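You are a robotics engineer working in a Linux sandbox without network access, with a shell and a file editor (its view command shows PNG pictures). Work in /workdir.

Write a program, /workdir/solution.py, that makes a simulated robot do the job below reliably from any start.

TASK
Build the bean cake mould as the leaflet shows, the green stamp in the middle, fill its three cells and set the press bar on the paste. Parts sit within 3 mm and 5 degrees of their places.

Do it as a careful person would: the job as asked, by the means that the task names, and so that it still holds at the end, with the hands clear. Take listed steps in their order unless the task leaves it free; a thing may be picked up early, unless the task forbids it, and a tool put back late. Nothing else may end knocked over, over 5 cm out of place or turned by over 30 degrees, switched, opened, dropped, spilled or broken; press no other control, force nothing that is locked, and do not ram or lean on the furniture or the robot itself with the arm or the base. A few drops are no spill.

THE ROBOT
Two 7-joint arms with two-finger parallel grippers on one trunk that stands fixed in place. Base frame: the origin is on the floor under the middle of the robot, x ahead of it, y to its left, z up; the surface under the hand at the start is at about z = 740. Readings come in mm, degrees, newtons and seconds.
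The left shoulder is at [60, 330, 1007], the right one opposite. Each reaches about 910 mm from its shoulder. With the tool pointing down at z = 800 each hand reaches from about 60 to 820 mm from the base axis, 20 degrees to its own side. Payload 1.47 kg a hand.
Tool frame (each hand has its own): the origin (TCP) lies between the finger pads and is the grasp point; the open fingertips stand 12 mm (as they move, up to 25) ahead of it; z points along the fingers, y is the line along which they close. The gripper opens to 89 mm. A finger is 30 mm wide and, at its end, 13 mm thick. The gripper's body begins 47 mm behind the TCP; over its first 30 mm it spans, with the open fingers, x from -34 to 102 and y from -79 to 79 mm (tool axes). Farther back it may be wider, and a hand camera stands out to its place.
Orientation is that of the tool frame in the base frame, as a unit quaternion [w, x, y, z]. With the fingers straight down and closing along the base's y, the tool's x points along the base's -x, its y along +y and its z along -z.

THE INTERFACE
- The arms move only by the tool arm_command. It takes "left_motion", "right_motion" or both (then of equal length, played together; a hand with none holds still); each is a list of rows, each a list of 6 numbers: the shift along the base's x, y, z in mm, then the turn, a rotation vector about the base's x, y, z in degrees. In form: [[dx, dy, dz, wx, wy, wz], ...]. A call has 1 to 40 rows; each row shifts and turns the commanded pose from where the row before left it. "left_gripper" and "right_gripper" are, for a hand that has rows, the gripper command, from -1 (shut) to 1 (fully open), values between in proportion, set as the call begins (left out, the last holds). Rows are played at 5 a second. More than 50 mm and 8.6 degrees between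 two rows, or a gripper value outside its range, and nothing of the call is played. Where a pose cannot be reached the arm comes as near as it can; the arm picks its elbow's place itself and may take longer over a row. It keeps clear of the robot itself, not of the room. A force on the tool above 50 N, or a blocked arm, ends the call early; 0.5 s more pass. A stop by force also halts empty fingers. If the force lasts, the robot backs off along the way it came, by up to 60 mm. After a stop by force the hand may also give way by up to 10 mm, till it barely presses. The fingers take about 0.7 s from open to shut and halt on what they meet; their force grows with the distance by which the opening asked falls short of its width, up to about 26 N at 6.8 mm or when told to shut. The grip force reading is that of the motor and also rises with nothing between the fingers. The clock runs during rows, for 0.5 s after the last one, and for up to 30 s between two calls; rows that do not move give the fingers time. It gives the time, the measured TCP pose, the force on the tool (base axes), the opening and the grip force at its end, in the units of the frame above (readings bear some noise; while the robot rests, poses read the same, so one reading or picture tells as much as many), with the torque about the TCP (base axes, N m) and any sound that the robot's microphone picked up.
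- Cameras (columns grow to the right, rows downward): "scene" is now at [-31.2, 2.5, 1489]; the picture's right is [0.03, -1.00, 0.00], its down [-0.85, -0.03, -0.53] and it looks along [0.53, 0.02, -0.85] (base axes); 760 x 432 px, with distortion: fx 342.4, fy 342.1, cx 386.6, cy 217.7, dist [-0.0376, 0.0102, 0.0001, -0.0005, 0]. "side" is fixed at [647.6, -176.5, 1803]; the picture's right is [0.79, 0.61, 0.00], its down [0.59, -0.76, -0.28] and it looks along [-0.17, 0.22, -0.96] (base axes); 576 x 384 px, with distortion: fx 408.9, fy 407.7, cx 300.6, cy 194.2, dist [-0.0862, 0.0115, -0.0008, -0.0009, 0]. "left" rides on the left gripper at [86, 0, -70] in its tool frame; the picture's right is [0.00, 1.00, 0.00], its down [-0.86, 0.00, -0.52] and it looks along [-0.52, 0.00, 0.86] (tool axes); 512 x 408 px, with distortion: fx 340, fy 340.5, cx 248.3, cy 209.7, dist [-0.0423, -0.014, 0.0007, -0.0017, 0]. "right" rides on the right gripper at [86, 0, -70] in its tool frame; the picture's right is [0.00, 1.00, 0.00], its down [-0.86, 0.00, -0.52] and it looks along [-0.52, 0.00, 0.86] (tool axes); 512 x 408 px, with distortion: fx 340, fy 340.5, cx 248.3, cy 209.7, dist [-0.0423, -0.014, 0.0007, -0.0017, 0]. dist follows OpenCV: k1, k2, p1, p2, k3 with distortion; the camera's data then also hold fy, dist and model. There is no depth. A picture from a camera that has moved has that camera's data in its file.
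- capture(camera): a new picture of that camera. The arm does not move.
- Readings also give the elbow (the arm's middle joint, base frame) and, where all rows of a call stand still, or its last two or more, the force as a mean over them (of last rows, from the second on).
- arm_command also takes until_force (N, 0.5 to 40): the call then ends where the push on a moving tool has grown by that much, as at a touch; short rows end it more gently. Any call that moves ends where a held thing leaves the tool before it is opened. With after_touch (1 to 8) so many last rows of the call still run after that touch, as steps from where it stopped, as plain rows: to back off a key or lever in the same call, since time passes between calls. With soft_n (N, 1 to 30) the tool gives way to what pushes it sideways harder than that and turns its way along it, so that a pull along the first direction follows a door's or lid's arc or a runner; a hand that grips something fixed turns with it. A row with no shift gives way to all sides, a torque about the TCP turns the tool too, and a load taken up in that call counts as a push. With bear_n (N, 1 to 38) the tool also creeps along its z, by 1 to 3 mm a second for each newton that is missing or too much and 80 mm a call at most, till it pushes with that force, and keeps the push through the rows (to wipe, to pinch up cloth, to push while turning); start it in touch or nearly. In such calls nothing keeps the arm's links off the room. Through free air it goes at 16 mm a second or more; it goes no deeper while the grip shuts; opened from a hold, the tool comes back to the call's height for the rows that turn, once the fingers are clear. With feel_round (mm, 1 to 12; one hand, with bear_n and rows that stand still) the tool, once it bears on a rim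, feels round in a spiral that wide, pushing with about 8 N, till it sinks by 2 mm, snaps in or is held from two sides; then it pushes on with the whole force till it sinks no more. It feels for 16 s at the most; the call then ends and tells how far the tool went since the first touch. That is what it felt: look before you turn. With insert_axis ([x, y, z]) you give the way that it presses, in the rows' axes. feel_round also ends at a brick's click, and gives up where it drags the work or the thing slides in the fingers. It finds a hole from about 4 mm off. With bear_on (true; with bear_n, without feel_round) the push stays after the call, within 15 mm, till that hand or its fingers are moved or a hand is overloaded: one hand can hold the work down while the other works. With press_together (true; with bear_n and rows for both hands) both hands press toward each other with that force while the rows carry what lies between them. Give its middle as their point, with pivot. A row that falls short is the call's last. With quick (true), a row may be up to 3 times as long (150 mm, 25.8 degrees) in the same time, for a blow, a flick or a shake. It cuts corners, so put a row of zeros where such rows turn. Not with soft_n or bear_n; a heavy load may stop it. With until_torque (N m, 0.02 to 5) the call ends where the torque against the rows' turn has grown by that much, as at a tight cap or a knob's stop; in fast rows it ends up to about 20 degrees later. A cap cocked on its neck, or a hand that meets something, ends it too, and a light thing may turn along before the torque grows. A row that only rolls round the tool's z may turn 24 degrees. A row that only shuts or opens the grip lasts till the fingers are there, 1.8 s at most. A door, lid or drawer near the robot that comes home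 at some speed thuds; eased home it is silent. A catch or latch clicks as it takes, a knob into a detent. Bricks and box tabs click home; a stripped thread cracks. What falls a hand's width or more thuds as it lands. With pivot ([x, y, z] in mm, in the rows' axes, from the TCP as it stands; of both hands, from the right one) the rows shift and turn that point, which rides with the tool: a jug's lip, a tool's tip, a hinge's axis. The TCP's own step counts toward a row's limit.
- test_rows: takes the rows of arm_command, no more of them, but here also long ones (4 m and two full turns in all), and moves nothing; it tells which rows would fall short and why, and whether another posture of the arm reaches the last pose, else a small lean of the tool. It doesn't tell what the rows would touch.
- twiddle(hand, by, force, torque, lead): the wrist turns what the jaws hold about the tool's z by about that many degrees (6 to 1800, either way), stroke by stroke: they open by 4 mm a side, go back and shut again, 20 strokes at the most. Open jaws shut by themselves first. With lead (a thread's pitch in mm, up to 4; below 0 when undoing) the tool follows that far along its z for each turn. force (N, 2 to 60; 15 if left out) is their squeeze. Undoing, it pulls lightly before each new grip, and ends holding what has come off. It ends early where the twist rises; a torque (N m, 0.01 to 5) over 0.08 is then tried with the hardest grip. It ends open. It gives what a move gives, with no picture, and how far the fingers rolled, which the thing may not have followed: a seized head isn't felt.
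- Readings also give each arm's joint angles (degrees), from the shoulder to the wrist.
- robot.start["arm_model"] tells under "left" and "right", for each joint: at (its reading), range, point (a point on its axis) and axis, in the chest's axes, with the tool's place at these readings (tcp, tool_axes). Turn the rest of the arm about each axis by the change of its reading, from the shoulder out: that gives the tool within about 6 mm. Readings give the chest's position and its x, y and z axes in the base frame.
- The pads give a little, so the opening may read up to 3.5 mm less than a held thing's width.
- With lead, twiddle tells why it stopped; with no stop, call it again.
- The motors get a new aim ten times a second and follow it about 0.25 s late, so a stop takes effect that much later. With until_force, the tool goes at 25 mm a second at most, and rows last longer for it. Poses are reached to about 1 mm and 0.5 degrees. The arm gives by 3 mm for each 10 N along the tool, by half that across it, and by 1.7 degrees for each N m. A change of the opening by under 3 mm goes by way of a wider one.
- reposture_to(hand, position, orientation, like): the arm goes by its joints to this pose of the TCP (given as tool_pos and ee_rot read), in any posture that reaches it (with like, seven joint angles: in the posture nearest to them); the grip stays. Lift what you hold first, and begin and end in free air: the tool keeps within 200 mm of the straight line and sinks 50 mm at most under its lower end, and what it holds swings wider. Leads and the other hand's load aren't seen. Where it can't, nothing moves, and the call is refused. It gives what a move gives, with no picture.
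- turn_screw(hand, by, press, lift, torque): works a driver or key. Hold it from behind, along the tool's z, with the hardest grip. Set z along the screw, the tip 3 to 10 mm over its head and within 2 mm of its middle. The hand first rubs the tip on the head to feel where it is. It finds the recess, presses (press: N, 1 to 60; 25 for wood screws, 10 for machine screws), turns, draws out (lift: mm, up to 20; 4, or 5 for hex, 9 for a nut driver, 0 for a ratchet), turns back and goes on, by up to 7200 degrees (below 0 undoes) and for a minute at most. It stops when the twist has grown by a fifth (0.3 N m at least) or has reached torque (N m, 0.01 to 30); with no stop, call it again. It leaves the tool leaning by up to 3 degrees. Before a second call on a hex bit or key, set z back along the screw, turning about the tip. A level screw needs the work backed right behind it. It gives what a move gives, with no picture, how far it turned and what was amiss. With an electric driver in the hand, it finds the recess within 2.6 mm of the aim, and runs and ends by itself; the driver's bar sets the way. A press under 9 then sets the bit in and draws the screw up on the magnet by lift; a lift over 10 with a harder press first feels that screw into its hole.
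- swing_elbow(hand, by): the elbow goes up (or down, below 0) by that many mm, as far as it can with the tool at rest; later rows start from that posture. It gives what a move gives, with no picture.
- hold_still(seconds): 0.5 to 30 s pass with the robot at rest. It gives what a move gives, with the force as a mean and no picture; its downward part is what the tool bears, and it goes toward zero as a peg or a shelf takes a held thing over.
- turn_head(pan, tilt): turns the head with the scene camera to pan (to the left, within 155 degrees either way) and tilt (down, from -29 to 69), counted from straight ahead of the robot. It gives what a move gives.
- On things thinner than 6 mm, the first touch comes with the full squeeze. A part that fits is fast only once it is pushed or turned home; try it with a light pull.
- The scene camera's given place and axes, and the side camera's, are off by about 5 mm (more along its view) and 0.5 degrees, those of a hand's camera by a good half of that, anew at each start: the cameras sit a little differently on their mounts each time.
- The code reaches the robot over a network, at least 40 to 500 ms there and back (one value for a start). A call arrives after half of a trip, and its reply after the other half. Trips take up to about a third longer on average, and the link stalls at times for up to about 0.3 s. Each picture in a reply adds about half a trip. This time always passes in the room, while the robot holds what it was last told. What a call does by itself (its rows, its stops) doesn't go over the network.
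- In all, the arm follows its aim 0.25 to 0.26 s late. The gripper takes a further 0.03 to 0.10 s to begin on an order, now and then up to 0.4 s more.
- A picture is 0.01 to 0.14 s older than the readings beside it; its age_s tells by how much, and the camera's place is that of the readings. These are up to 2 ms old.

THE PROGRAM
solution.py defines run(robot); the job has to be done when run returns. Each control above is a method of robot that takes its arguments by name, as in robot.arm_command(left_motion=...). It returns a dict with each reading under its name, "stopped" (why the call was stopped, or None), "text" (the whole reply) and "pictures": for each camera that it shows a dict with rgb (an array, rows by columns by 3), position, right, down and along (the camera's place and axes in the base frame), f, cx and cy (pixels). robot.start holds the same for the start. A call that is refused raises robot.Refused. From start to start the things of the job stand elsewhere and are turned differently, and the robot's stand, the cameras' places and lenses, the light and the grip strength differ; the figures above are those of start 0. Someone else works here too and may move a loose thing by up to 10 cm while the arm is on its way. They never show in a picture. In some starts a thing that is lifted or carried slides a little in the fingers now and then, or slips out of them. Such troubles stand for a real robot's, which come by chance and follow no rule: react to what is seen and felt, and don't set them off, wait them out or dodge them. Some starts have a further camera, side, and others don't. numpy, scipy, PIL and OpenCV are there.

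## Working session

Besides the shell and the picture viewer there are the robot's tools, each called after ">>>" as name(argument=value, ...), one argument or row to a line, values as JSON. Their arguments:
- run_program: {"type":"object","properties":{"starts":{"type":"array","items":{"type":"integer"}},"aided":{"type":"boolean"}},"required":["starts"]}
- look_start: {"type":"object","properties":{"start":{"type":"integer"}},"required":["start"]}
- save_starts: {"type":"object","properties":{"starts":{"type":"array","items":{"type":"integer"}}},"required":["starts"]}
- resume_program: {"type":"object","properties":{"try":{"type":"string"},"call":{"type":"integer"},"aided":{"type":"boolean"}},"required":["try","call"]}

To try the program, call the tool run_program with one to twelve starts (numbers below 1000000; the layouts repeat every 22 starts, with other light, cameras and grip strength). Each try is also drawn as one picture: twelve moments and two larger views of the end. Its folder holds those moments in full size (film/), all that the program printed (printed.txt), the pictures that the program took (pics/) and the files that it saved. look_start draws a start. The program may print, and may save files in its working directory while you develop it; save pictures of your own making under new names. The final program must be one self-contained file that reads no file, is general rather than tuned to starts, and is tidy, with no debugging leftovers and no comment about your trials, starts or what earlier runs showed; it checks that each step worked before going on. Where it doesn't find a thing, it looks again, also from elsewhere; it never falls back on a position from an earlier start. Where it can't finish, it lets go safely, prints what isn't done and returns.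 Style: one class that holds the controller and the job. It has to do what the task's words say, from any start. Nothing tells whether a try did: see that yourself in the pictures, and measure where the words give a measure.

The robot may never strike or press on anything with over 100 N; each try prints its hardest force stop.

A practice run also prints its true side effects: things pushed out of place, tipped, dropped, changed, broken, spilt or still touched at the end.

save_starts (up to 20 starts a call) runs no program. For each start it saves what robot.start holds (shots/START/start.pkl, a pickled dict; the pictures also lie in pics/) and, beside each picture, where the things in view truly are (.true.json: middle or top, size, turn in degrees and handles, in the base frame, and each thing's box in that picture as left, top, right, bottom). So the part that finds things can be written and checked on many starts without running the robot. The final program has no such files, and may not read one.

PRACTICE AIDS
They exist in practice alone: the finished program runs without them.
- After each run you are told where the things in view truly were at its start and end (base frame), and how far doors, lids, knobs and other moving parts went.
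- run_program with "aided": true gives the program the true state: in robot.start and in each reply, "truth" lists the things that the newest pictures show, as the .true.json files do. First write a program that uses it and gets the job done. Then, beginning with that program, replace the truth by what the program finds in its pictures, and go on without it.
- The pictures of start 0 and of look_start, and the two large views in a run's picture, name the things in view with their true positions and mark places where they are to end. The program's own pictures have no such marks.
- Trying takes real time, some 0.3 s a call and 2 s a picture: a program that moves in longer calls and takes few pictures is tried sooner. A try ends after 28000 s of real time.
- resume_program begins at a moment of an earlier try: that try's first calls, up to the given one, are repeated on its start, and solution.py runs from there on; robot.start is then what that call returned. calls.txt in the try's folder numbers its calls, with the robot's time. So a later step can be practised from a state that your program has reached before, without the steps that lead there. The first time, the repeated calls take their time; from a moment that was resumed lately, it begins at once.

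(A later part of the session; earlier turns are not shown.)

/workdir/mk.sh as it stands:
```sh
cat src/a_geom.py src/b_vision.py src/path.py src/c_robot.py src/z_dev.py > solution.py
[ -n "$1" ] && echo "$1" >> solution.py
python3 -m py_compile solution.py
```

```bash
cd /workdir && sed -n 360,700p src/c_robot.py
```

```text
        for back, other_back in ((0, 0), (20, 0), (0, 20), (45, 0), (0, 45)):
            if gap_between(first, helper.grip.hold @ shift(z=-back), second, job.grip.hold @ shift(z=-other_back)) < 4:
                return None
        across = unit(helper.grip.hold[:3, 2] - job.grip.hold[:3, 2])
        facing_pose = np.eye(4)
        facing_pose[:3, :3] = Rotation.align_vectors([(0, -SIDE[helper.hand], 0)], [across])[0].as_matrix()
        best, least = None, np.inf
        for turn in range(0, 360, 20):
            where = shift(*self.board[:2, 3], MEETING_Z) @ spin(y=turn) @ facing_pose
            postures = [self.posture(one.hand, where @ one.grip.hold @ shift(z=-back))
                        for one in (helper, job) for back in (0, STAND_OFF)]
            if all(angles is not None for angles in postures):
                strain = np.abs(np.array(postures)[:, [2, 4, 6]] * (2, 1, 1)).max()
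                if strain < least and min(self.clearance(first, where @ one.grip.hold) for one in (helper, job)) > 20:
                    best, least = where, strain
        return best

    def free_place(self, job):
        """A pose for the held part, upright, at a free place of the table where a part stood before; or None."""
        part = job.part
        homes = sorted(self.homes[::-1], key=lambda home: home.kind != part.kind)
        for home, turn in product(homes, (0, 180, 90, 270, 45, 225, 135, 315)):
            target = shift(*home.pose[:2, 3], TABLE_Z) @ spin(z=yaw_of(home.pose) + turn)
            if (self.clearance(SHAPES[part.kind], shift(z=10) @ target, part) > 10
                    and self.effort(part, job.hand, job.grip, target)[0] < 20):
                return target
        return None

    # ------------------------------------------------------------ taking a part

    def refind(self, part, views, span):
        """Measure a loose part anew; False if it is no longer near its place."""
        where, support = fit_near(views, SHAPES[part.kind], part.pose, self.solids(part), span, 6)
        found = support > (0.52 if len(views) == 1 else 0.62)
        part.pose = where if found else part.pose
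        return found

    def take(self, job):
        """Grip a loose part where it lies."""
        part = job.part
        above = part.pose @ job.grip.take @ shift(z=-HOVER)
        require(self.travel(job.hand, above, job.grip.opening), "the hand did not get there")
        self.grasp(job)
        if tilt_of(part.pose) < 2 and part.pose[2, 3] < TABLE_Z + 2.5:
            self.homes.append(SimpleNamespace(kind=part.kind, pose=part.pose))
        job.origin = part.pose
        self.forget(part)

    def grasp(self, job):
        """Bring the open fingers round the part, looking again on the way, and close them."""
        hand, part, grip = job.hand, job.part, job.grip
        for back, span in ((25, 8), (0, 3), (0, 3), (0, 3)):
            require(job.helper or self.refind(part, [self.look(hand)], span), "it is no longer there")
            target = part.pose @ grip.take @ shift(z=-back)
            if (np.abs(twist_of(inv(target) @ self.tool(hand))) < (1.5, 1, 1.2, 1.5, 2, 1)).all():
                break
            miss = (self.aim[hand] - self.tool(hand))[:3, 3]
            if not self.move(hand, shift(*miss / 2) @ target, until_force=5):
                require(back == 0 and norm((self.tool(hand) - target)[:3, 3]) < 2.2, "the hand met something")
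                self.move(hand, self.tool(hand) @ shift(z=-1))
                break
        self.set_opening(hand, grip.width - (4.5 if part.kind == "paste" else 9))
        require(self.holds(job), "the fingers missed it")
        if not grip.cant:
            job.held[[0, 2], 3] = (inv(self.tool(hand)) @ part.pose)[[0, 2], 3]
        self.holder = job

    def hand_over(self, job):
        """The helper takes the part as it lies and holds it out; the job's hand takes it by its upper side."""
        helper, hand = job.helper, job.hand
        self.take(helper)
        self.carry(helper, job.meeting)
        self.measure_held(helper)
        self.move(helper.hand, job.meeting @ inv(helper.held), 15)
        self.measure_held(helper)
        job.part.pose, job.origin = self.tool(helper.hand) @ helper.held, None
        self.parked.discard(hand)
        tool = job.part.pose @ job.grip.take
        require(self.reposture(hand, tool @ shift(z=-STAND_OFF))
                and self.move(hand, tool @ shift(z=-HOVER), opening=job.grip.opening), "the hand did not get there")
        self.measure_held(helper)
        job.part.pose = self.tool(helper.hand) @ helper.held
        self.grasp(job)
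        self.withdraw(helper, STAND_OFF)
        self.park(helper.hand)

    def withdraw(self, job, distance):
        self.set_opening(job.hand, max(job.grip.opening, self.opening(job.hand)))
        self.move(job.hand, self.aim[job.hand] @ shift(z=-distance), 15)

    def holds(self, job):
        return -3.8 < self.opening(job.hand) - job.grip.width < 3

    def route(self, hand, points, heights, stations):
        """Poses along the stations (tool poses), as low as the points that ride with the tool allow.

        The tool turns as it would if the joints went straight to the last station's posture.
        """
        arm, now = self.robot.start["arm_model"][hand], np.array(self.state[f"{hand}_joint angles"])
        goal = self.posture(hand, stations[-1])
        places = np.array([one[:3, 3] for one in stations])
        lengths = np.cumsum([0] + [norm(span) + 1e-6 for span in np.diff(places, axis=0)])
        count = int(max(lengths[-1] / 15, 0 if goal is None else np.abs(goal - now).max() / 6)) + 2
        turn, poses = turn_of(inv(stations[0]) @ stations[-1]), []
        for share in np.linspace(0, 1, count):
            by_joints = goal is not None and 0 < share < 1
            one = arm_forward(arm, now + share * (goal - now))[0] if by_joints else stations[0] @ spin(*share * turn)
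            one[:3, 3] = [np.interp(share * lengths[-1], lengths, column) for column in places.T]
            riding = mapped(one, points)
            one[2, 3] += max(0.0, np.max(np.maximum(heights(riding), TABLE_Z + LOW_THINGS) + CARRY_GAP - riding[:, 2]))
            poses.append(one)
        needed = np.array([one[2, 3] for one in poses])
        for index, one in enumerate(poses):
            one[2, 3] = np.max(needed - 14 * np.abs(np.arange(count) - index))
        return poses

    def carry(self, job, target):
        """Lift the held part, take it by the lowest route over the other things and stop above a target pose."""
        hand, start, end = job.hand, self.aim[job.hand], target @ inv(job.held)
        points = np.r_[mapped(job.held, SHAPES[job.part.kind].points), hand_shape(job.grip.release).points]
        heights = height_map(self.things(), self.board[:3, 3], CARRY_GAP)
        lifted = self.way_up(hand, start, self.route(hand, points, heights, [start, start])[0][2, 3])
        behind_post = self.board @ shift(np.sign((inv(self.board) @ start)[0, 3]) * POST_X, -85, start[2, 3] - TABLE_Z)
        detours = ([], [self.back_from_leaflet(lifted[-1])], [behind_post])
        routes = [self.route(hand, points, heights, [lifted[-1], *detour, end]) for detour in detours]
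        route = min(routes, key=lambda poses: sum(one[2, 3] - TABLE_Z for one in poses))
        require(self.play(hand, path_through(lifted + route[:1], 15)) and self.holds(job), "it was not lifted")
        rows = rows_between(route[::-(len(route) // 40 + 1)][::-1])
        if "short" in self.robot.test_rows(**{f"{hand}_motion": rows})["text"]:
            level = max(TABLE_Z + POST_TOP + 120, *(one[2, 3] + 50 for one in route))
            if self.play(hand, path_through(self.way_up(hand, self.aim[hand], level), 15)):
                if self.reposture(hand, shift(z=level - route[-1][2, 3]) @ route[-1]):
                    route = route[-1:]
        arrived = self.play(hand, path_through([self.aim[hand]] + route, 25))
        require(arrived and self.holds(job), "it was not carried over")

    def put_down(self, job):
        """Take the held part to a free place, upright, or else back to where it was."""
        require(self.holds(job), "it slipped out")
        target = self.free_place(job)
        target = job.origin if target is None else target
        if target is not None:
            self.carry(job, target)
            self.measure_held(job)
            self.move(job.hand, shift(z=10) @ target @ inv(job.held), 15, until_force=4)

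    def lower(self, job):
        """Lower the held part until it rests on something."""
        lowest = mapped(self.tool(job.hand) @ job.held, SHAPES[job.part.kind].points)[:, 2].min()
        if self.holds(job):
            self.nudge(job.hand, z=TABLE_Z - 4 - lowest, step=3, until_force=4)

    # ------------------------------------------------------------ seating a part

    def measure_held(self, job):
        """Find how the part sits in the hand; gives the picture."""
        require(self.holds(job), "it slipped out")
        view, shape = self.look(job.hand), SHAPES[job.part.kind]
        spread, guess = (3, 0.5, 3, 0.1, 3, 0.3), view.tool @ job.held
        mould = [(self.board, self.mould.boxes, -0.5)]
        fits = [fit_edges([view], shape, guess, view.tool, spread, mould, reaches)
                for reaches in ((1.0, 0.8, 0.5, 0.5), (2.5, 1.5, 0.8, 0.5, 0.5))]
        where, support = max(fits, key=lambda fit: fit[1])
        if support < 0.85:
            slides = grid_poses(guess, view.tool, steps(8, 4), 0, (0, 4, 8), 0, steps(8, 8), 0)
            fits = [fit_edges([view], shape, slid, view.tool, spread, mould, (2.5, 1.5, 0.8, 0.5)) for slid in slides]
            where, support = max(fits + [(where, support + 0.1)], key=lambda fit: fit[1])
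        if support > 0.7:
            job.held = inv(view.tool) @ where
        return view

    def measure(self, job):
        """Find in one picture how the part sits in the hand and where the board is."""
        view = self.measure_held(job)
        require(self.follow_board(view, SHAPES[job.part.kind], view.tool @ job.held), "the board is not where it was")

    def follow_board(self, view, shape, where):
        """Measure the board in a picture that also shows a part; False if it is not found."""
        part, spread = [(where, shape.boxes, 1.0)], (1, 1, 0.3, 0.05, 0.05, 0.3)
        board, support = fit_edges([view], self.mould, self.board, self.board, spread, part, (3, 1.5, 0.8, 0.5, 0.5))
        if support < 0.5:
            board, support = self.fit_board([view], (5, 5, 0.3, 0.05, 0.05, 3), (7, 21, 105), part)
        if support >= 0.5:
            self.board = board
        return support >= 0.5

    def seat_error(self, job):
        return twist_of(inv(self.board @ job.seat) @ self.tool(job.hand) @ job.held)

    def bring(self, job, height, step=15):
        """Move the held part to a height over its seat, allowing for how the arm misses its aim."""
        hand = job.hand
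        target = shift(*job.miss[:2]) @ self.board @ job.seat @ shift(z=height) @ inv(job.held)
        if self.move(hand, target, step, until_force=6):
            job.miss += 0.6 * ((self.aim[hand] - self.tool(hand))[:3, 3] - job.miss)
        require(self.holds(job), "it slipped out")

    def insert(self, job):
        """Lower the held part into its seat under a force guard, feeling round where it meets the rim."""
        hand, paste = job.hand, job.part.kind == "paste"
        job.miss = (self.aim[hand] - self.tool(hand))[:3, 3]
        self.measure(job)
        self.bring(job, job.sink + 15)
        self.measure(job)
        for attempt in range(4):
            self.bring(job, job.sink + 3)
            self.measure(job)
            self.bring(job, job.sink + 1)
            self.bring(job, -3, step=3)
            self.measure(job)
            if self.seat_error(job)[2] > 1.5 and not paste:
                self.play(hand, [self.aim[hand]] * 5, bear_n=6, feel_round=3, insert_axis=[0, 0, -1])
                self.aim[hand] = self.tool(hand)
                self.measure(job)
            if self.seat_error(job)[2] < 2.2:
                return self.centre(job) if paste else None
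        raise Setback("it does not go in")

    def centre(self, job):
        """Set a block down again until it lies in the middle of its wide cell."""
        for attempt in range(5):
            if norm(self.seat_error(job)[:2]) < 1.0:
                break
            self.nudge(job.hand, z=self.tool(job.hand)[2, 3] - self.aim[job.hand][2, 3] + 2)
            self.bring(job, 2)
            self.bring(job, -1, step=2)

    def release(self, job):
        job.part.pose = self.tool(job.hand) @ job.held
        self.loose.append(job.part)
        self.holder = None
        self.set_opening(job.hand, job.grip.release)
        self.nudge(job.hand, z=HOVER, step=15)

    def check_seat(self, job):
        """Measure the part that was let go, at the height that the arm felt."""
        shape, view = SHAPES[job.part.kind], self.look(job.hand)
        require(self.follow_board(view, shape, job.part.pose), "the board is not where it was")
        seat = self.board @ job.seat
        guesses = grid_poses(seat, seat, steps(3, 3), steps(3, 3), 0, 0, 0, 0) if job.part.kind == "paste" else [seat]
        where, support = best_fit([view], shape, guesses, (2, 2, 0.1, 0.1, 0.1, 2), self.solids(job.part), (2.5, 1.5, 0.8, 0.5))
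        require(support > 0.52, "it is not seen in its seat")
        job.part.pose = where

    def accept(self, index):
        """Count a seat as built if a part sits in it."""
        seat = SEATS[index]
        for part, turn in product(self.loose, seat.turns):
            error = twist_of(inv(self.board @ seat.pose @ spin(z=turn)) @ part.pose)
            play = 2.9 if seat.kind == "press bar" else 1.9
            if part.kind == seat.kind and norm(error[:2]) < play and abs(error[2]) < 2 and norm(error[3:]) < 3:
                self.forget(part)
                self.built[index] = seat.pose @ spin(z=turn) @ shift(*error[:2]) @ spin(z=error[5])
                self.mould = joined_shape(SHAPES["board"], [(SHAPES[SEATS[i].kind], at) for i, at in self.built.items()])
                return True
        return False

    # ------------------------------------------------------------ the job

    def on_board(self, part):
        return box_distance(np.array([box(150, 80, 200)]), mapped(inv(self.board) @ part.pose, SHAPES[part.kind].points)) < 0

    def choose(self, seat):
        """The next trip for a seat. A part that lies on the board comes first; one that no hand can take is sought anew."""
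        for _ in chain([None], self.search(seat.kind)):
            if self.missing(seat.kind) > 0:
                continue
            parts = sorted((part for part in self.loose if part.kind == seat.kind), key=lambda part: part.pose[0, 3])
            parts, job = [part for part in parts if self.on_board(part)] or parts, make_job()
            for part in parts:
                job = self.plan(part, seat, job)
            if job.part:
                return job
            for part in parts:
                job = self.plan_rescue(part, seat)
                if job:
                    return job
                self.forget(part)
        raise Unfinished(f"no {seat.kind} was found that a hand can take")

    def recover(self, job):
        """Free the hands after a setback and find out where the part is."""
        holder, part = self.holder, job.part
        part.failed.append(part.pose @ (job.helper or job).grip.take)
        for one in (job, job.helper):
            if one and one is not holder and one.hand not in self.parked:
                self.withdraw(one, STAND_OFF if holder else 35)
                if holder:
                    self.park(one.hand)
        if holder:
            with suppress(Setback):
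                self.put_down(holder)
            self.lower(holder)
            self.release(holder)
        self.look_again(mapped(part.pose, SHAPES[part.kind].middle))

    def work(self, job):
        if job.helper:
            self.hand_over(job)
        else:
            self.take(job)
        if job.seat is None:
            self.put_down(job)
            self.lower(job)
            self.release(job)
            self.look_again(job.part.pose[:3, 3])
        else:
            self.carry(job, self.board @ job.seat)
            self.insert(job)
            self.release(job)
            self.check_seat(job)

    def fill(self, index):
        for attempt in range(12):
            job = self.choose(SEATS[index])
            try:
                self.work(job)
            except Setback as setback:
                print(f"The {job.part.kind} is tried again: {setback}.")
                self.recover(job)
            if self.accept(index):
                return
        raise Unfinished(f"the {SEATS[index].kind} could not be seated")

    def run(self):
        try:
            self.survey()
            for index in range(len(SEATS)):
                self.fill(index)
        except Unfinished as reason:
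            print(f"Not done: {reason}.")
        for hand in SIDE:
            self.park(hand)


def run(robot):
    MouldBuilder(robot).run()
```

```bash
cd /workdir && cat src/z_dev.py; cat sm.py; cat lg.sh; cat show.py; ls runs | tail -20
```

```text
# ---- development hooks (not part of the final program)
import pickle, time, traceback, copy
np.set_printoptions(precision=1, suppress=True, linewidth=220)
LOG = open('log.txt', 'w')
BRIEF = open('brief.txt', 'w')
def log(*a):
    print(*a, file=LOG, flush=True)
def brief(*a, end='\n'):
    print(*a, file=BRIEF, flush=True, end=end)
def r(x, n=1):
    return ' '.join(f'{v:.{n}f}' for v in np.ravel(x))
CALLS = [0]
DROP, DROP_ROWS, DROP_TILT, DROP_RISE, SEED = {}, (4, 26), False, 0, 0
TRUTH = {}
class Spy:
    def __init__(self, robot):
        self._r = robot; self.start = robot.start; self.Refused = robot.Refused
    def __getattr__(self, name):
        f = getattr(self._r, name)
        def g(**k):
            CALLS[0] += 1
            try:
                out = f(**k)
            except self.Refused as e:
                log(f'  #{CALLS[0]} {name} REFUSED', str(e)[:150]); raise
            if name == 'test_rows':
                if 'short' in out['text']: log(f'  #{CALLS[0]} test_rows', out['text'][:200])
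            elif name != 'capture':
                t = out['text']
                if out.get('stopped') and 'as much as was asked' not in t or 'out of reach' in t or 'sound' in t.lower() or 'heard' in t:
                    log(f'  #{CALLS[0]} {name}:', ' | '.join(l for l in t.split('\n') if not l.startswith(('left_', 'right_', 'chest', 'head', 'time', 'left joints allow', 'right joints allow')))[:330])
            if out.get('truth') is not None: TRUTH['last'] = out['truth']
            return out
        return g
_fit = fit_edges
FITS = []
def fit_edges(views, shape, guess, *a, **k):
    out = _fit(views, shape, guess, *a, **k)
    FITS.append((shape, out[1]))
    return out
class Dev(MouldBuilder):
    nview = 0
    def look(self, camera):
        v = super().look(camera)
        c = copy.copy(v); c.maps = None; c.rgb = cv2.imencode('.png', v.rgb.astype(np.uint8))[1]; c.white = self.white[camera]
        c.camera = camera; c.call = CALLS[0]; c.board = self.board; c.built = dict(self.built); c.loose = [(p.kind, p.pose) for p in self.loose]
        c.leaflet = self.leaflet; c.truth = TRUTH.get('last'); c.caller = traceback.extract_stack()[-2].name
        j = getattr(self, 'job', None)
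        j = self.holder or j
        c.job = j and dict(kind=j.part.kind, held=j.held.copy(), seat=j.seat, pose=j.part.pose, sink=j.sink, hold=j.grip.hold, take=j.grip.take)
        if c.caller == 'measure_held' and traceback.extract_stack()[-4].name == 'measure': c.caller = 'measure'
        if c.caller == 'grasp': c.caller = 'take'
        c.aim = self.aim.get(camera); c.opening = self.opening(camera) if camera in SIDE else 0
        with open('views.pkl', 'ab') as f: pickle.dump(c, f)
        self.nview += 1; self.lastview = v; self.lastview_caller = c.caller
        return v
    def tag(self): return f'#{CALLS[0]} v{self.nview - 1}'
    def survey(self):
        super().survey()
        log('survey', self.tag(), 'board', r(twist_of(self.board)), 'missing', [k for k in GRIPS if self.missing(k)], 'leaflet', self.leaflet is not None and r(twist_of(self.leaflet), 0))
    def search(self, kind):
        for _ in super().search(kind):
            log(' SEARCH', self.tag(), kind, [r(twist_of(p.pose), 0) for p in self.loose if p.kind == kind]); yield
    def plan_rescue(self, part, seat):
        t = time.process_time(); job = super().plan_rescue(part, seat)
        log(' RESCUE', 'none' if job is None else 'handover' if job.helper else 'putdown', f'{time.process_time() - t:.0f}s')
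        return job
    def take(self, job):
        self.job = job; g = job.grip
        t = job.part.pose @ g.take
        log(f'TAKE {job.part.kind} {job.hand} {self.tag()} t={self.state["time_s"]:.0f} at', r(twist_of(job.part.pose)[[0, 1, 2, 5]], 0), 'cost', r(job.cost), 'tilt', r(180 - tilt_of(g.hold), 0), 'cant', g.cant, 'cam', r(yaw_of(t), 0), 'tool tilt', r(180 - tilt_of(t), 0))
        super().take(job)
        log('  took True', self.tag(), 'open', self.opening(job.hand), 'held', r(twist_of(job.held @ g.hold)))
        self.countdown = None
        n = len(self.built)
        if n not in self.dropped and self.rng.random() < DROP.get(job.part.kind.split()[-1], 0):
            self.countdown = int(self.rng.integers(*DROP_ROWS))
        self.dropped.add(n)
    countdown = None
    def play(self, hand, path, opening=None, **guards):
        if self.countdown is None or not self.holder or opening is not None: return super().play(hand, path, opening, **guards)
        if self.countdown >= len(path) and not guards:
            self.countdown -= len(path); return super().play(hand, path, opening, **guards)
        n, self.countdown = self.countdown, None
        if not guards: super().play(hand, path[:n])
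        if DROP_TILT:
            for k in range(8):
                t = shift(z=DROP_RISE) @ self.aim[hand] @ (spin(y=self.rng.uniform(40, 100) * self.rng.choice([-1, 1])) if self.holder.grip.width > 20 else spin(x=self.rng.uniform(15, 40) * self.rng.choice([-1, 1])))
                if self.posture(hand, t) is not None and self.clearance(hand_shape(60), t) > 10:
                    self.nudge(hand, z=DROP_RISE); self.move(hand, t); break
        w = self.holder.grip.width
        log('  DROP', r((self.tool(hand) @ self.holder.held)[2, 3] - 740, 0))
        self.set_opening(hand, w + 25); self.set_opening(hand, w - 9)
        return False
    def hand_over(self, job):
        super().hand_over(job); self.job = job
        log('  HANDED', self.tag(), job.hand, 'open', self.opening(job.hand), 'held', r(twist_of(job.held @ job.grip.hold)))
    def measure_held(self, job):
        FITS.clear(); v = super().measure_held(job)
        if traceback.extract_stack()[-2].name != 'measure': log('  inhand', self.tag(), r(twist_of(job.held @ job.grip.hold)), f'sup {max(f[1] for f in FITS):.2f}')
        return v
    def refind(self, part, views, span):
        before = part.pose; FITS.clear()
        ok = super().refind(part, views, span)
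        log('  refind' if len(views) == 1 else '  recheck', ok, r(twist_of(inv(before) @ part.pose)[[0, 1, 2, 5]]), 'sup', r(max([f[1] for f in FITS], default=0), 2))
        return ok
    def measure(self, job):
        FITS.clear(); b = self.board
        try: super().measure(job)
        finally:
          if FITS:
            sh = SHAPES[job.part.kind]
            log('  meas', self.tag(), 'off', r(twist_of(inv(self.board @ job.seat) @ self.lastview.tool @ job.held)), '| held', r(twist_of(job.held @ job.grip.hold)),
                f'sup {max(f[1] for f in FITS if f[0] is sh):.2f}x{sum(f[0] is sh for f in FITS)}', '| board', r(twist_of(inv(b) @ self.board)[[0, 1, 2, 5]]), f'{FITS[-1][1]:.2f}',
                '| land', r(twist_of(inv(self.aim[job.hand]) @ self.lastview.tool)[[0, 1, 2, 5]]), 'F', r(self.state[job.hand + '_wrist_force'], 0))
    def centre(self, job):
        n = CALLS[0]; super().centre(job); log('  centred', CALLS[0] - n, r(self.seat_error(job)))
    def accept(self, index):
        ok = super().accept(index)
        seat = SEATS[index]
        if ok: log('  SEATED', self.tag(), r((inv(seat.pose) @ self.built[index])[:2, 3]), 'sup', r(max([f[1] for f in FITS[-1:]], default=0), 2))
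        elif self.lastview_caller == 'check_seat' and self.job.seat is not None: log('  NOT SEATED', self.tag(), r(twist_of(inv(self.board @ self.job.seat) @ self.job.part.pose)))
        return ok
    def recover(self, job):
        import sys
        h = self.holder; self.countdown = None
        last = self.tool(h.hand) @ h.held if h else job.part.pose
        log(f'  SETBACK {sys.exc_info()[1]}', self.tag(), 'last', r(last[:3, 3] - (0, 0, 740), 0), 'board', r((inv(self.board) @ last)[:2, 3], 0))
        super().recover(job)
        self.found(job, last)
    def work(self, job):
        self.before = list(self.loose)
        super().work(job)
        if job.seat is None: self.found(job, job.part.pose)
    def found(self, job, last):
        mine = [q for q in self.loose if q is job.part or (q.kind == job.part.kind and not any(q is o for o in self.before))]
        p = mine[0].pose if mine else None; T = ''
        if TRUTH.get('last'):
            key = {'green': 'ring', 'red': 'flower', 'black': 'lattice', 'press': 'press'}.get(job.part.kind.split()[0], job.part.kind)
            c = [t for t in TRUTH['last'] if key in t['name'] and 'tray' not in t['name'] and not any(norm(mapped(q.pose, SHAPES[q.kind].middle) - t['centre']) < 12 for q in self.loose if not any(q is m for m in mine))
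                 and not any(norm(mapped(self.board @ w, SHAPES[SEATS[i].kind].middle) - t['centre']) < 6 for i, w in self.built.items() if SEATS[i].kind == job.part.kind)]
            if c:
                t = min(c, key=lambda t: norm(np.array(t['centre'])[:2] - last[:2, 3])); T = f"true {r(np.array(t['centre']) - (0, 0, 740), 0)} yaw {t['yaw']:.0f} tilt {t['tilt']}"
        log('  FOUND', self.tag(), 'none' if p is None else f"{r(mapped(p, SHAPES[job.part.kind].middle) - (0, 0, 740), 0)} yaw {yaw_of(p):.0f} tilt {tilt_of(p):.0f}", T)
    def run(self):
        self.rng = np.random.default_rng(int(abs(sum(self.state['left_tool_pos'] + self.state['right_tool_pos']) * 10)) + SEED); self.dropped = set()
        try:
            super().run()
        except Exception:
            log('CRASH', traceback.format_exc()[-700:]); raise
        v = self.look('scene')
        if len(self.built) < len(SEATS): log('UNFINISHED')
print = lambda *a, _p=print, **k: _p(*a, **k) if k or 'again' not in str(a[0]) else None
def run(robot):
    Dev(Spy(robot)).run()
# sm.py RUNGLOB : one line per try, plus the odd events
import sys,glob,re,numpy as np
for d in sorted(glob.glob('/workdir/runs/'+sys.argv[1])):
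    L=open(d+'/log.txt').read().split('\n'); out=[]; cur=''
    for l in L:
        s=l.strip()
        if s.startswith('TAKE'):
            w=s.split(); k=w[1]; hand=[x for x in w if x in('left','right')][0]; v=[x for x in w if re.match(r'v\d',x)][0]
            m=re.search(r'tilt (\d+) cant (-?\d+)',s); cur=f'{k}{hand[0].upper()}{v}'+(f'/l{m[1]}' if m[1]!='0' else '')+(f'/c{m[2]}' if m[2]!='0' else '')+':'; out.append(cur); h0=None; n=0
        elif s.startswith('centred'): out.append('c'+s.split()[1]) if int(s.split()[1])>6 else 0
        elif 'left the tool' in s or s.endswith('heard: thud'): pass
        elif s.startswith('inhand'): out.append('ih!'+s[7:]) if float(s.split()[-1])<0.7 else 0
        elif s.startswith('HANDED'): out.append('HANDED'); h0=np.array(s.split('held')[1].split(),float)
        elif s.startswith('SETBACK'): out.append('<'+re.sub(r' #\d+','',s[8:]).replace('it was ','').replace('it is ','')+'>')
        elif s.startswith('FOUND'):
            m=re.match(r'FOUND #\d+ (v\d+) (-?\d+ -?\d+ -?\d+) yaw (-?\d+) tilt (\d+) true (-?\d+ -?\d+ -?\d+) yaw (-?\d+) tilt (\d+)',s)
            if m:
                a,b=(np.array(m[i].split(),float) for i in (2,5)); e=np.linalg.norm((a-b)[:2]); dt=min(abs(int(m[4])-int(m[7])),abs(180-int(m[4])-int(m[7])) if 'paste' in cur else 999)
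                out.append(f'[{m[1]} {m[5]} t{m[7]}]' if e<3.5 and dt<5 and abs(a-b)[2]<9 else '[BAD '+s[6:]+']')
            else: out.append('[BAD '+s[6:]+']')
        elif s.startswith('took False'): out.append('NOTAKE')
        elif s.startswith('took True'): h0=np.array(s.split('held')[1].split(),float)
        elif s.startswith('meas'):
            h=np.array(s.split('| held')[1].split('sup')[0].split(),float); n+=1
            if h0 is not None and (abs(h-h0)[[0,2,4]]>2.2).any(): out.append('SLIDE(%s %.0f,%.0f,%.0f)'%(s.split()[2],*(h-h0)[[0,2,4]]))
            h0=h
            sup=float(s.split('sup ')[1][:4]); bs=float(s.split('| land')[0].split()[-1])
            if sup<0.7: out.append(f'sup{sup}@{s.split()[2]}')
            if bs<0.55: out.append(f'bsup{bs}@{s.split()[2]}')
        elif 'first touch' in s: out.append('feel!') if 'it sank' not in s else 0
        elif s.startswith('SEATED'): out.append(f'ok{n};' if n>5 else 'ok;')
        elif s.startswith(('meas','refind','recheck','searched','survey')) or not s:
            if s.startswith('survey') and ('missing []' not in s or 'False' in s): out.append(s[s.index('missing'):])
        else: out.append('<'+s[:170]+'>')
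    t=' '.join(out)
    t=re.sub(r'(\w+)([LR])v\d+[/lc\-0-9]*: ok;',lambda m:m[1][0],t)
    print(d.split('/')[-1],t,'\n')
#!/bin/sh
# lg.sh RUN FROM TO  (view numbers)
awk -v a="v$2" -v b="v$3" '{for(i=1;i<=NF;i++){if($i==a)p=1}} p{print} {for(i=1;i<=NF;i++){if($i==b&&p)exit}}' /workdir/runs/$1/log.txt | sed 's/| held/|h/; s/| board/|b/; s/| land/|l/; s/-0\.0/0/g; s/ 0\.0/ 0/g' | cut -c1-${4:-200}
# show.py RUN scale cols idx...   (overlay: held part at the job's estimate, mould)
from dev import *
V=views_of(sys.argv[1]); sc=float(sys.argv[2]); ims=[]
for a in sys.argv[4:]:
    raw=a.endswith('r'); v=opened(V[int(a.rstrip('r'))]); items=[]
    if not raw:
        if v.job and v.caller=='measure':
            w=v.tool@v.job['held']; items=[(v.job['kind'],w),(mould_of(v),v.board,[(w,SHAPES[v.job['kind']].boxes,1)])]
        else: items=[(k,p) for k,p in v.loose]+[(mould_of(v),v.board)]
    ims.append(draw(v,items,sc))
mont('pics/m.png',ims,int(sys.argv[3]))
013_start8
014_start22
014_start23
014_start24
014_start25
014_start26
014_start27
015_start23
015_start24
015_start26
015_start27
015_start28
015_start29
016_start8
017_start30
017_start31
017_start32
017_start33
017_start34
017_start35
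```

```bash
cd /workdir && cp -r src src_bak3 && sh mk.sh
```

```text
(no output)
```

>>> run_program(
  starts=[36,37,38,39,40,41],
  aided=true,
)

```text
start 36: the program ran to its end; ended at 781 s after 387 calls; force stops 0; side effects: none; picture: runs/018_start36/film.png
truly, at the start (base frame, mm): mould board middle [489.0, -70.0, 796.0], turned -90.0 degrees; mould rail middle [456.0, 319.0, 757.0], turned 64.0 degrees; mould rail middle [542.0, 376.0, 757.0], turned -88.0 degrees; cross slat middle [643.0, 255.0, 755.0], turned -26.0 degrees; cross slat middle [601.0, 140.0, 755.0], turned -42.0 degrees; cross slat middle [435.0, 124.0, 755.0], turned -155.0 degrees; cross slat middle [674.0, 344.0, 755.0], turned 169.0 degrees; flower stamp middle [433.0, -437.0, 748.0], turned 142.0 degrees; ring stamp middle [646.0, -261.0, 748.0], turned -11.0 degrees; lattice stamp middle [768.0, -369.0, 748.0], turned 175.0 degrees; bean paste block middle [625.0, -327.0, 757.0], turned 174.0 degrees; bean paste block middle [432.0, -276.0, 757.0], turned 13.0 degrees; bean paste block middle [526.0, -419.0, 761.0], turned 140.0 degrees; press bar middle [647.0, -72.0, 765.0], turned 104.0 degrees; paste tray middle [534.0, -360.0, 744.0], turned -89.0 degrees
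truly, at the end (base frame, mm): mould board middle [489.0, -71.0, 796.0], turned -90.0 degrees; mould rail middle [458.0, -71.0, 778.0], turned 90.0 degrees; mould rail middle [520.0, -71.0, 778.0], turned -90.0 degrees; cross slat middle [488.0, -101.0, 781.0], turned 0.0 degrees; cross slat middle [488.0, -162.0, 781.0], turned -180.0 degrees; cross slat middle [489.0, 19.0, 781.0], turned 180.0 degrees; cross slat middle [489.0, -41.0, 781.0], turned 180.0 degrees; flower stamp middle [489.0, -10.0, 769.0], turned 180.0 degrees; ring stamp middle [489.0, -71.0, 769.0], turned 0.0 degrees; lattice stamp middle [489.0, -130.0, 769.0], turned 180.0 degrees; bean paste block middle [490.0, -11.0, 793.0], turned 179.0 degrees; bean paste block middle [489.0, -130.0, 793.0], turned 0.0 degrees; bean paste block middle [490.0, -71.0, 793.0], turned 180.0 degrees; press bar middle [489.0, -71.0, 835.0], turned 90.0 degrees; bean dumpling pack middle [454.0, 705.0, 749.0], turned -86.0 degrees; ribbed tin middle [474.0, -730.0, 759.0], turned -90.0 degrees

start 37: the program ran to its end; ended at 800 s after 419 calls; force stops 0; side effects: none; picture: runs/018_start37/film.png
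truly, at the start (base frame, mm): mould board middle [546.0, 98.0, 796.0], turned -97.0 degrees; mould rail middle [492.0, 389.0, 757.0], turned -94.0 degrees; mould rail middle [641.0, 536.0, 757.0], turned 102.0 degrees; cross slat middle [809.0, 500.0, 755.0], turned 70.0 degrees; cross slat middle [546.0, 373.0, 755.0], turned -103.0 degrees; cross slat middle [591.0, 325.0, 755.0], turned 91.0 degrees; cross slat middle [674.0, 280.0, 755.0], turned -3.0 degrees; flower stamp middle [491.0, -325.0, 748.0], turned 124.0 degrees; ring stamp middle [494.0, -141.0, 748.0], turned 58.0 degrees; lattice stamp middle [439.0, -235.0, 748.0], turned -86.0 degrees; bean paste block middle [818.0, -105.0, 757.0], turned 10.0 degrees; bean paste block middle [741.0, -275.0, 757.0], turned -122.0 degrees; bean paste block middle [741.0, -154.0, 757.0], turned 175.0 degrees; press bar middle [707.0, 62.0, 765.0], turned -85.0 degrees; paste tray middle [609.0, -220.0, 744.0], turned -90.0 degrees
truly, at the end (base frame, mm): mould board middle [541.0, 95.0, 796.0], turned -95.0 degrees; mould rail middle [511.0, 97.0, 778.0], turned -95.0 degrees; mould rail middle [573.0, 92.0, 778.0], turned 85.0 degrees; cross slat middle [539.0, 64.0, 781.0], turned -5.0 degrees; cross slat middle [533.0, 5.0, 781.0], turned 175.0 degrees; cross slat middle [544.0, 124.0, 781.0], turned -5.0 degrees; cross slat middle [550.0, 185.0, 781.0], turned -5.0 degrees; flower stamp middle [547.0, 155.0, 769.0], turned 175.0 degrees; ring stamp middle [541.0, 96.0, 769.0], turned 85.0 degrees; lattice stamp middle [536.0, 36.0, 769.0], turned -95.0 degrees; bean paste block middle [536.0, 35.0, 793.0], turned 85.0 degrees; bean paste block middle [541.0, 96.0, 793.0], turned -95.0 degrees;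 bean paste block middle [547.0, 155.0, 793.0], turned 175.0 degrees; press bar middle [542.0, 95.0, 835.0], turned -95.0 degrees; ribbed tin middle [524.0, -580.0, 759.0], turned -90.0 degrees

start 38: the program ran to its end; ended at 797 s after 385 calls; force stops 0; side effects: none; picture: runs/018_start38/film.png
truly, at the start (base frame, mm): mould board middle [484.0, -99.0, 796.0], turned -86.0 degrees; mould rail middle [441.0, 278.0, 757.0], turned -92.0 degrees; mould rail middle [504.0, 328.0, 757.0], turned -98.0 degrees; cross slat middle [788.0, 199.0, 755.0], turned -144.0 degrees; cross slat middle [709.0, 70.0, 755.0], turned 77.0 degrees; cross slat middle [487.0, 145.0, 755.0], turned 3.0 degrees; cross slat middle [641.0, 198.0, 755.0], turned 9.0 degrees; flower stamp middle [649.0, -440.0, 748.0], turned -5.0 degrees; ring stamp middle [442.0, -406.0, 748.0], turned 110.0 degrees; lattice stamp middle [445.0, -298.0, 748.0], turned -48.0 degrees; bean paste block middle [631.0, -584.0, 757.0], turned -43.0 degrees; bean paste block middle [723.0, -427.0, 757.0], turned 25.0 degrees; bean paste block middle [616.0, -240.0, 757.0], turned 170.0 degrees; press bar middle [640.0, -15.0, 765.0], turned -88.0 degrees; paste tray middle [559.0, -420.0, 744.0], turned -90.0 degrees; leaflet middle [845.0, -119.0, 873.0], turned -89.0 degrees
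truly, at the end (base frame, mm): mould board middle [481.0, -99.0, 796.0], turned -87.0 degrees; mould rail middle [512.0, -97.0, 778.0], turned -87.0 degrees; mould rail middle [450.0, -101.0, 778.0], turned -87.0 degrees; cross slat middle [480.0, -69.0, 781.0], turned -177.0 degrees; cross slat middle [483.0, -129.0, 781.0], turned 3.0 degrees; cross slat middle [476.0, -9.0, 781.0], turned 3.0 degrees; cross slat middle [486.0, -189.0, 781.0], turned 3.0 degrees; flower stamp middle [478.0, -39.0, 769.0], turned 3.0 degrees; ring stamp middle [482.0, -99.0, 769.0], turned -177.0 degrees; lattice stamp middle [485.0, -159.0, 769.0], turned -87.0 degrees; bean paste block middle [478.0, -39.0, 793.0], turned 3.0 degrees; bean paste block middle [484.0, -159.0, 793.0], turned 93.0 degrees; bean paste block middle [481.0, -98.0, 793.0], turned -176.0 degrees; press bar middle [481.0, -99.0, 835.0], turned -87.0 degrees; bean dumpling pack middle [454.0, 655.0, 749.0], turned -86.0 degrees; paste tray middle [559.0, -420.0, 744.0], turned -90.0 degrees

start 39: the program ran to its end; ended at 603 s after 376 calls; force stops 0; side effects: none; picture: runs/018_start39/film.png
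truly, at the start (base frame, mm): mould board middle [575.0, -71.0, 796.0], turned -90.0 degrees; mould rail middle [520.0, 217.0, 757.0], turned -81.0 degrees; mould rail middle [731.0, 296.0, 757.0], turned 157.0 degrees; cross slat middle [782.0, 201.0, 755.0], turned -13.0 degrees; cross slat middle [702.0, 404.0, 755.0], turned -46.0 degrees; cross slat middle [681.0, 140.0, 755.0], turned -171.0 degrees; cross slat middle [567.0, 181.0, 755.0], turned 91.0 degrees; flower stamp middle [559.0, -445.0, 748.0], turned 175.0 degrees; ring stamp middle [576.0, -366.0, 748.0], turned 97.0 degrees; lattice stamp middle [505.0, -312.0, 748.0], turned 174.0 degrees; bean paste block middle [583.0, -270.0, 757.0], turned -63.0 degrees; bean paste block middle [669.0, -302.0, 761.0], turned -48.0 degrees; bean paste block middle [782.0, -321.0, 757.0], turned 7.0 degrees; press bar middle [738.0, -63.0, 765.0], turned -68.0 degrees
truly, at the end (base frame, mm): mould board middle [575.0, -71.0, 796.0], turned -90.0 degrees; mould rail middle [606.0, -71.0, 778.0], turned -90.0 degrees; mould rail middle [544.0, -72.0, 778.0], turned 90.0 degrees; cross slat middle [576.0, -102.0, 781.0], turned 0.0 degrees; cross slat middle [575.0, -41.0, 781.0], turned 0.0 degrees; cross slat middle [575.0, -162.0, 781.0], turned -180.0 degrees; cross slat middle [575.0, 19.0, 781.0], turned 0.0 degrees; flower stamp middle [575.0, -11.0, 769.0], turned -180.0 degrees; ring stamp middle [575.0, -71.0, 769.0], turned 90.0 degrees; lattice stamp middle [575.0, -131.0, 769.0], turned 180.0 degrees; bean paste block middle [574.0, -11.0, 793.0], turned 1.0 degrees; bean paste block middle [574.0, -71.0, 793.0], turned 0.0 degrees; bean paste block middle [575.0, -131.0, 793.0], turned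 90.0 degrees; press bar middle [575.0, -72.0, 835.0], turned -90.0 degrees; bean dumpling pack middle [554.0, 705.0, 749.0], turned -86.0 degrees

start 40: the program ran to its end; ended at 768 s after 447 calls; force stops 0; side effects: none; picture: runs/018_start40/film.png
truly, at the start (base frame, mm): mould board middle [508.0, 32.0, 796.0], turned -90.0 degrees; mould rail middle [483.0, 312.0, 757.0], turned 102.0 degrees; mould rail middle [551.0, 334.0, 757.0], turned -90.0 degrees; cross slat middle [764.0, 311.0, 755.0], turned 99.0 degrees; cross slat middle [526.0, 541.0, 755.0], turned 115.0 degrees; cross slat middle [677.0, 197.0, 755.0], turned 16.0 degrees; cross slat middle [623.0, 288.0, 755.0], turned 137.0 degrees; flower stamp middle [722.0, -157.0, 748.0], turned -96.0 degrees; ring stamp middle [516.0, -175.0, 748.0], turned 155.0 degrees; lattice stamp middle [506.0, -302.0, 748.0], turned 46.0 degrees; bean paste block middle [563.0, -413.0, 757.0], turned -89.0 degrees; bean paste block middle [722.0, -27.0, 757.0], turned 125.0 degrees; bean paste block middle [485.0, -383.0, 757.0], turned 158.0 degrees; press bar middle [633.0, 20.0, 765.0], turned 92.0 degrees; paste tray middle [609.0, -270.0, 744.0], turned -90.0 degrees
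truly, at the end (base frame, mm): mould board middle [505.0, 32.0, 796.0], turned -91.0 degrees; mould rail middle [536.0, 32.0, 778.0], turned 90.0 degrees; mould rail middle [474.0, 32.0, 778.0], turned -90.0 degrees; cross slat middle [506.0, 2.0, 781.0], turned 0.0 degrees; cross slat middle [504.0, -58.0, 781.0], turned -1.0 degrees; cross slat middle [506.0, 122.0, 781.0], turned -1.0 degrees; cross slat middle [505.0, 62.0, 781.0], turned 180.0 degrees; flower stamp middle [506.0, 92.0, 769.0], turned 179.0 degrees; ring stamp middle [505.0, 32.0, 769.0], turned 179.0 degrees; lattice stamp middle [505.0, -28.0, 769.0], turned 90.0 degrees; bean paste block middle [505.0, 92.0, 793.0], turned 0.0 degrees; bean paste block middle [504.0, -28.0, 793.0], turned 90.0 degrees; bean paste block middle [505.0, 33.0, 793.0], turned 180.0 degrees; press bar middle [505.0, 32.0, 835.0], turned 90.0 degrees; ribbed tin middle [524.0, -630.0, 759.0], turned -90.0 degrees

start 41: the program ran to its end; ended at 756 s after 394 calls; force stops 0; side effects: none; picture: runs/018_start41/film.png
truly, at the start (base frame, mm): mould board middle [526.0, -63.0, 796.0], turned -88.0 degrees; mould rail middle [443.0, 227.0, 757.0], turned -93.0 degrees; mould rail middle [521.0, 251.0, 757.0], turned -86.0 degrees; cross slat middle [822.0, 274.0, 755.0], turned 1.0 degrees; cross slat middle [637.0, 65.0, 755.0], turned 83.0 degrees; cross slat middle [662.0, 250.0, 755.0], turned -6.0 degrees; cross slat middle [747.0, 364.0, 755.0], turned 72.0 degrees; flower stamp middle [740.0, -328.0, 748.0], turned -72.0 degrees; ring stamp middle [506.0, -257.0, 748.0], turned 112.0 degrees; lattice stamp middle [505.0, -381.0, 748.0], turned -63.0 degrees; bean paste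 block middle [708.0, -215.0, 757.0], turned 92.0 degrees; bean paste block middle [720.0, -438.0, 757.0], turned -76.0 degrees; bean paste block middle [509.0, -475.0, 757.0], turned 95.0 degrees; press bar middle [743.0, -20.0, 765.0], turned -90.0 degrees; paste tray middle [609.0, -370.0, 744.0], turned -90.0 degrees
truly, at the end (base frame, mm): mould board middle [526.0, -66.0, 796.0], turned -88.0 degrees; mould rail middle [495.0, -67.0, 778.0], turned -88.0 degrees; mould rail middle [556.0, -64.0, 778.0], turned -88.0 degrees; cross slat middle [527.0, -95.0, 781.0], turned 2.0 degrees; cross slat middle [528.0, -156.0, 781.0], turned 2.0 degrees; cross slat middle [525.0, -36.0, 781.0], turned 2.0 degrees; cross slat middle [522.0, 24.0, 781.0], turned 2.0 degrees; flower stamp middle [524.0, -6.0, 769.0], turned 2.0 degrees; ring stamp middle [526.0, -66.0, 769.0], turned 92.0 degrees; lattice stamp middle [528.0, -126.0, 769.0], turned 2.0 degrees; bean paste block middle [525.0, -65.0, 793.0], turned 92.0 degrees; bean paste block middle [524.0, -6.0, 793.0], turned 2.0 degrees; bean paste block middle [528.0, -125.0, 793.0], turned 92.0 degrees; press bar middle [526.0, -66.0, 835.0], turned -88.0 degrees; bean dumpling pack middle [504.0, 705.0, 749.0], turned -86.0 degrees; ribbed tin middle [524.0, -730.0, 759.0], turned -90.0 degrees
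```

```bash
cd /workdir && python3 sm.py '018*'
```

```text
018_start36 g r b r r s s s s p p p pressRv112: <no longer there v113 last 647 -72 -0 board -1 -158> [v116 634 3 25 t0] p 

018_start37 g r b r r s s s s p p pasteRv108/l23: SLIDE(v112 -6,10,-11) SLIDE(v115 -5,2,2) <NOT SEATED #349 v116 4.5 1.9 0.0 0.0 -0.0 2.4> pasteLv116: <no longer there v117 last 534 40 36 board -55 2> [v120 535 38 61 t35] p p 

018_start38 g r b r r slatLv57/l24: SLIDE(v63 -5,-3,-2) ok; s s s p p p p 

018_start39 g r b r r s s s s p pasteRv97: SLIDE(v103 1,1,-2) ok; p p 

018_start40 missing ['rail'] leaflet 759 5 740 0 0 -2 g redRv23: SLIDE(v27 -1,3,1) ok; b <SEARCH #143 v44 rail ['483 312 740 0 0 102', '552 334 740 0 -0 90']> r r s slatLv68/l24: SLIDE(v72 -1,3,-2) ok; s s p pasteRv103: SLIDE(v107 0,2,2) SLIDE(v108 -1,3,-1) ok; pasteRv111/l23: SLIDE(v116 -4,8,-9) <it does not go in v125 last 504 -28 42 board -60 1> [v129 571 -413 17 t0] p p 

018_start41 greenRv14: <not lifted v17 last 505 -256 104 board -192 27> [v20 473 -251 8 t0] g redRv29: SLIDE(v34 -7,-0,8) SLIDE(v37 3,-0,-1) ok; b r r s s slatLv80: SLIDE(v84 1,4,-1) ok; slatLv88/l18: SLIDE(v92 -1,5,1) ok; p p p p 
```

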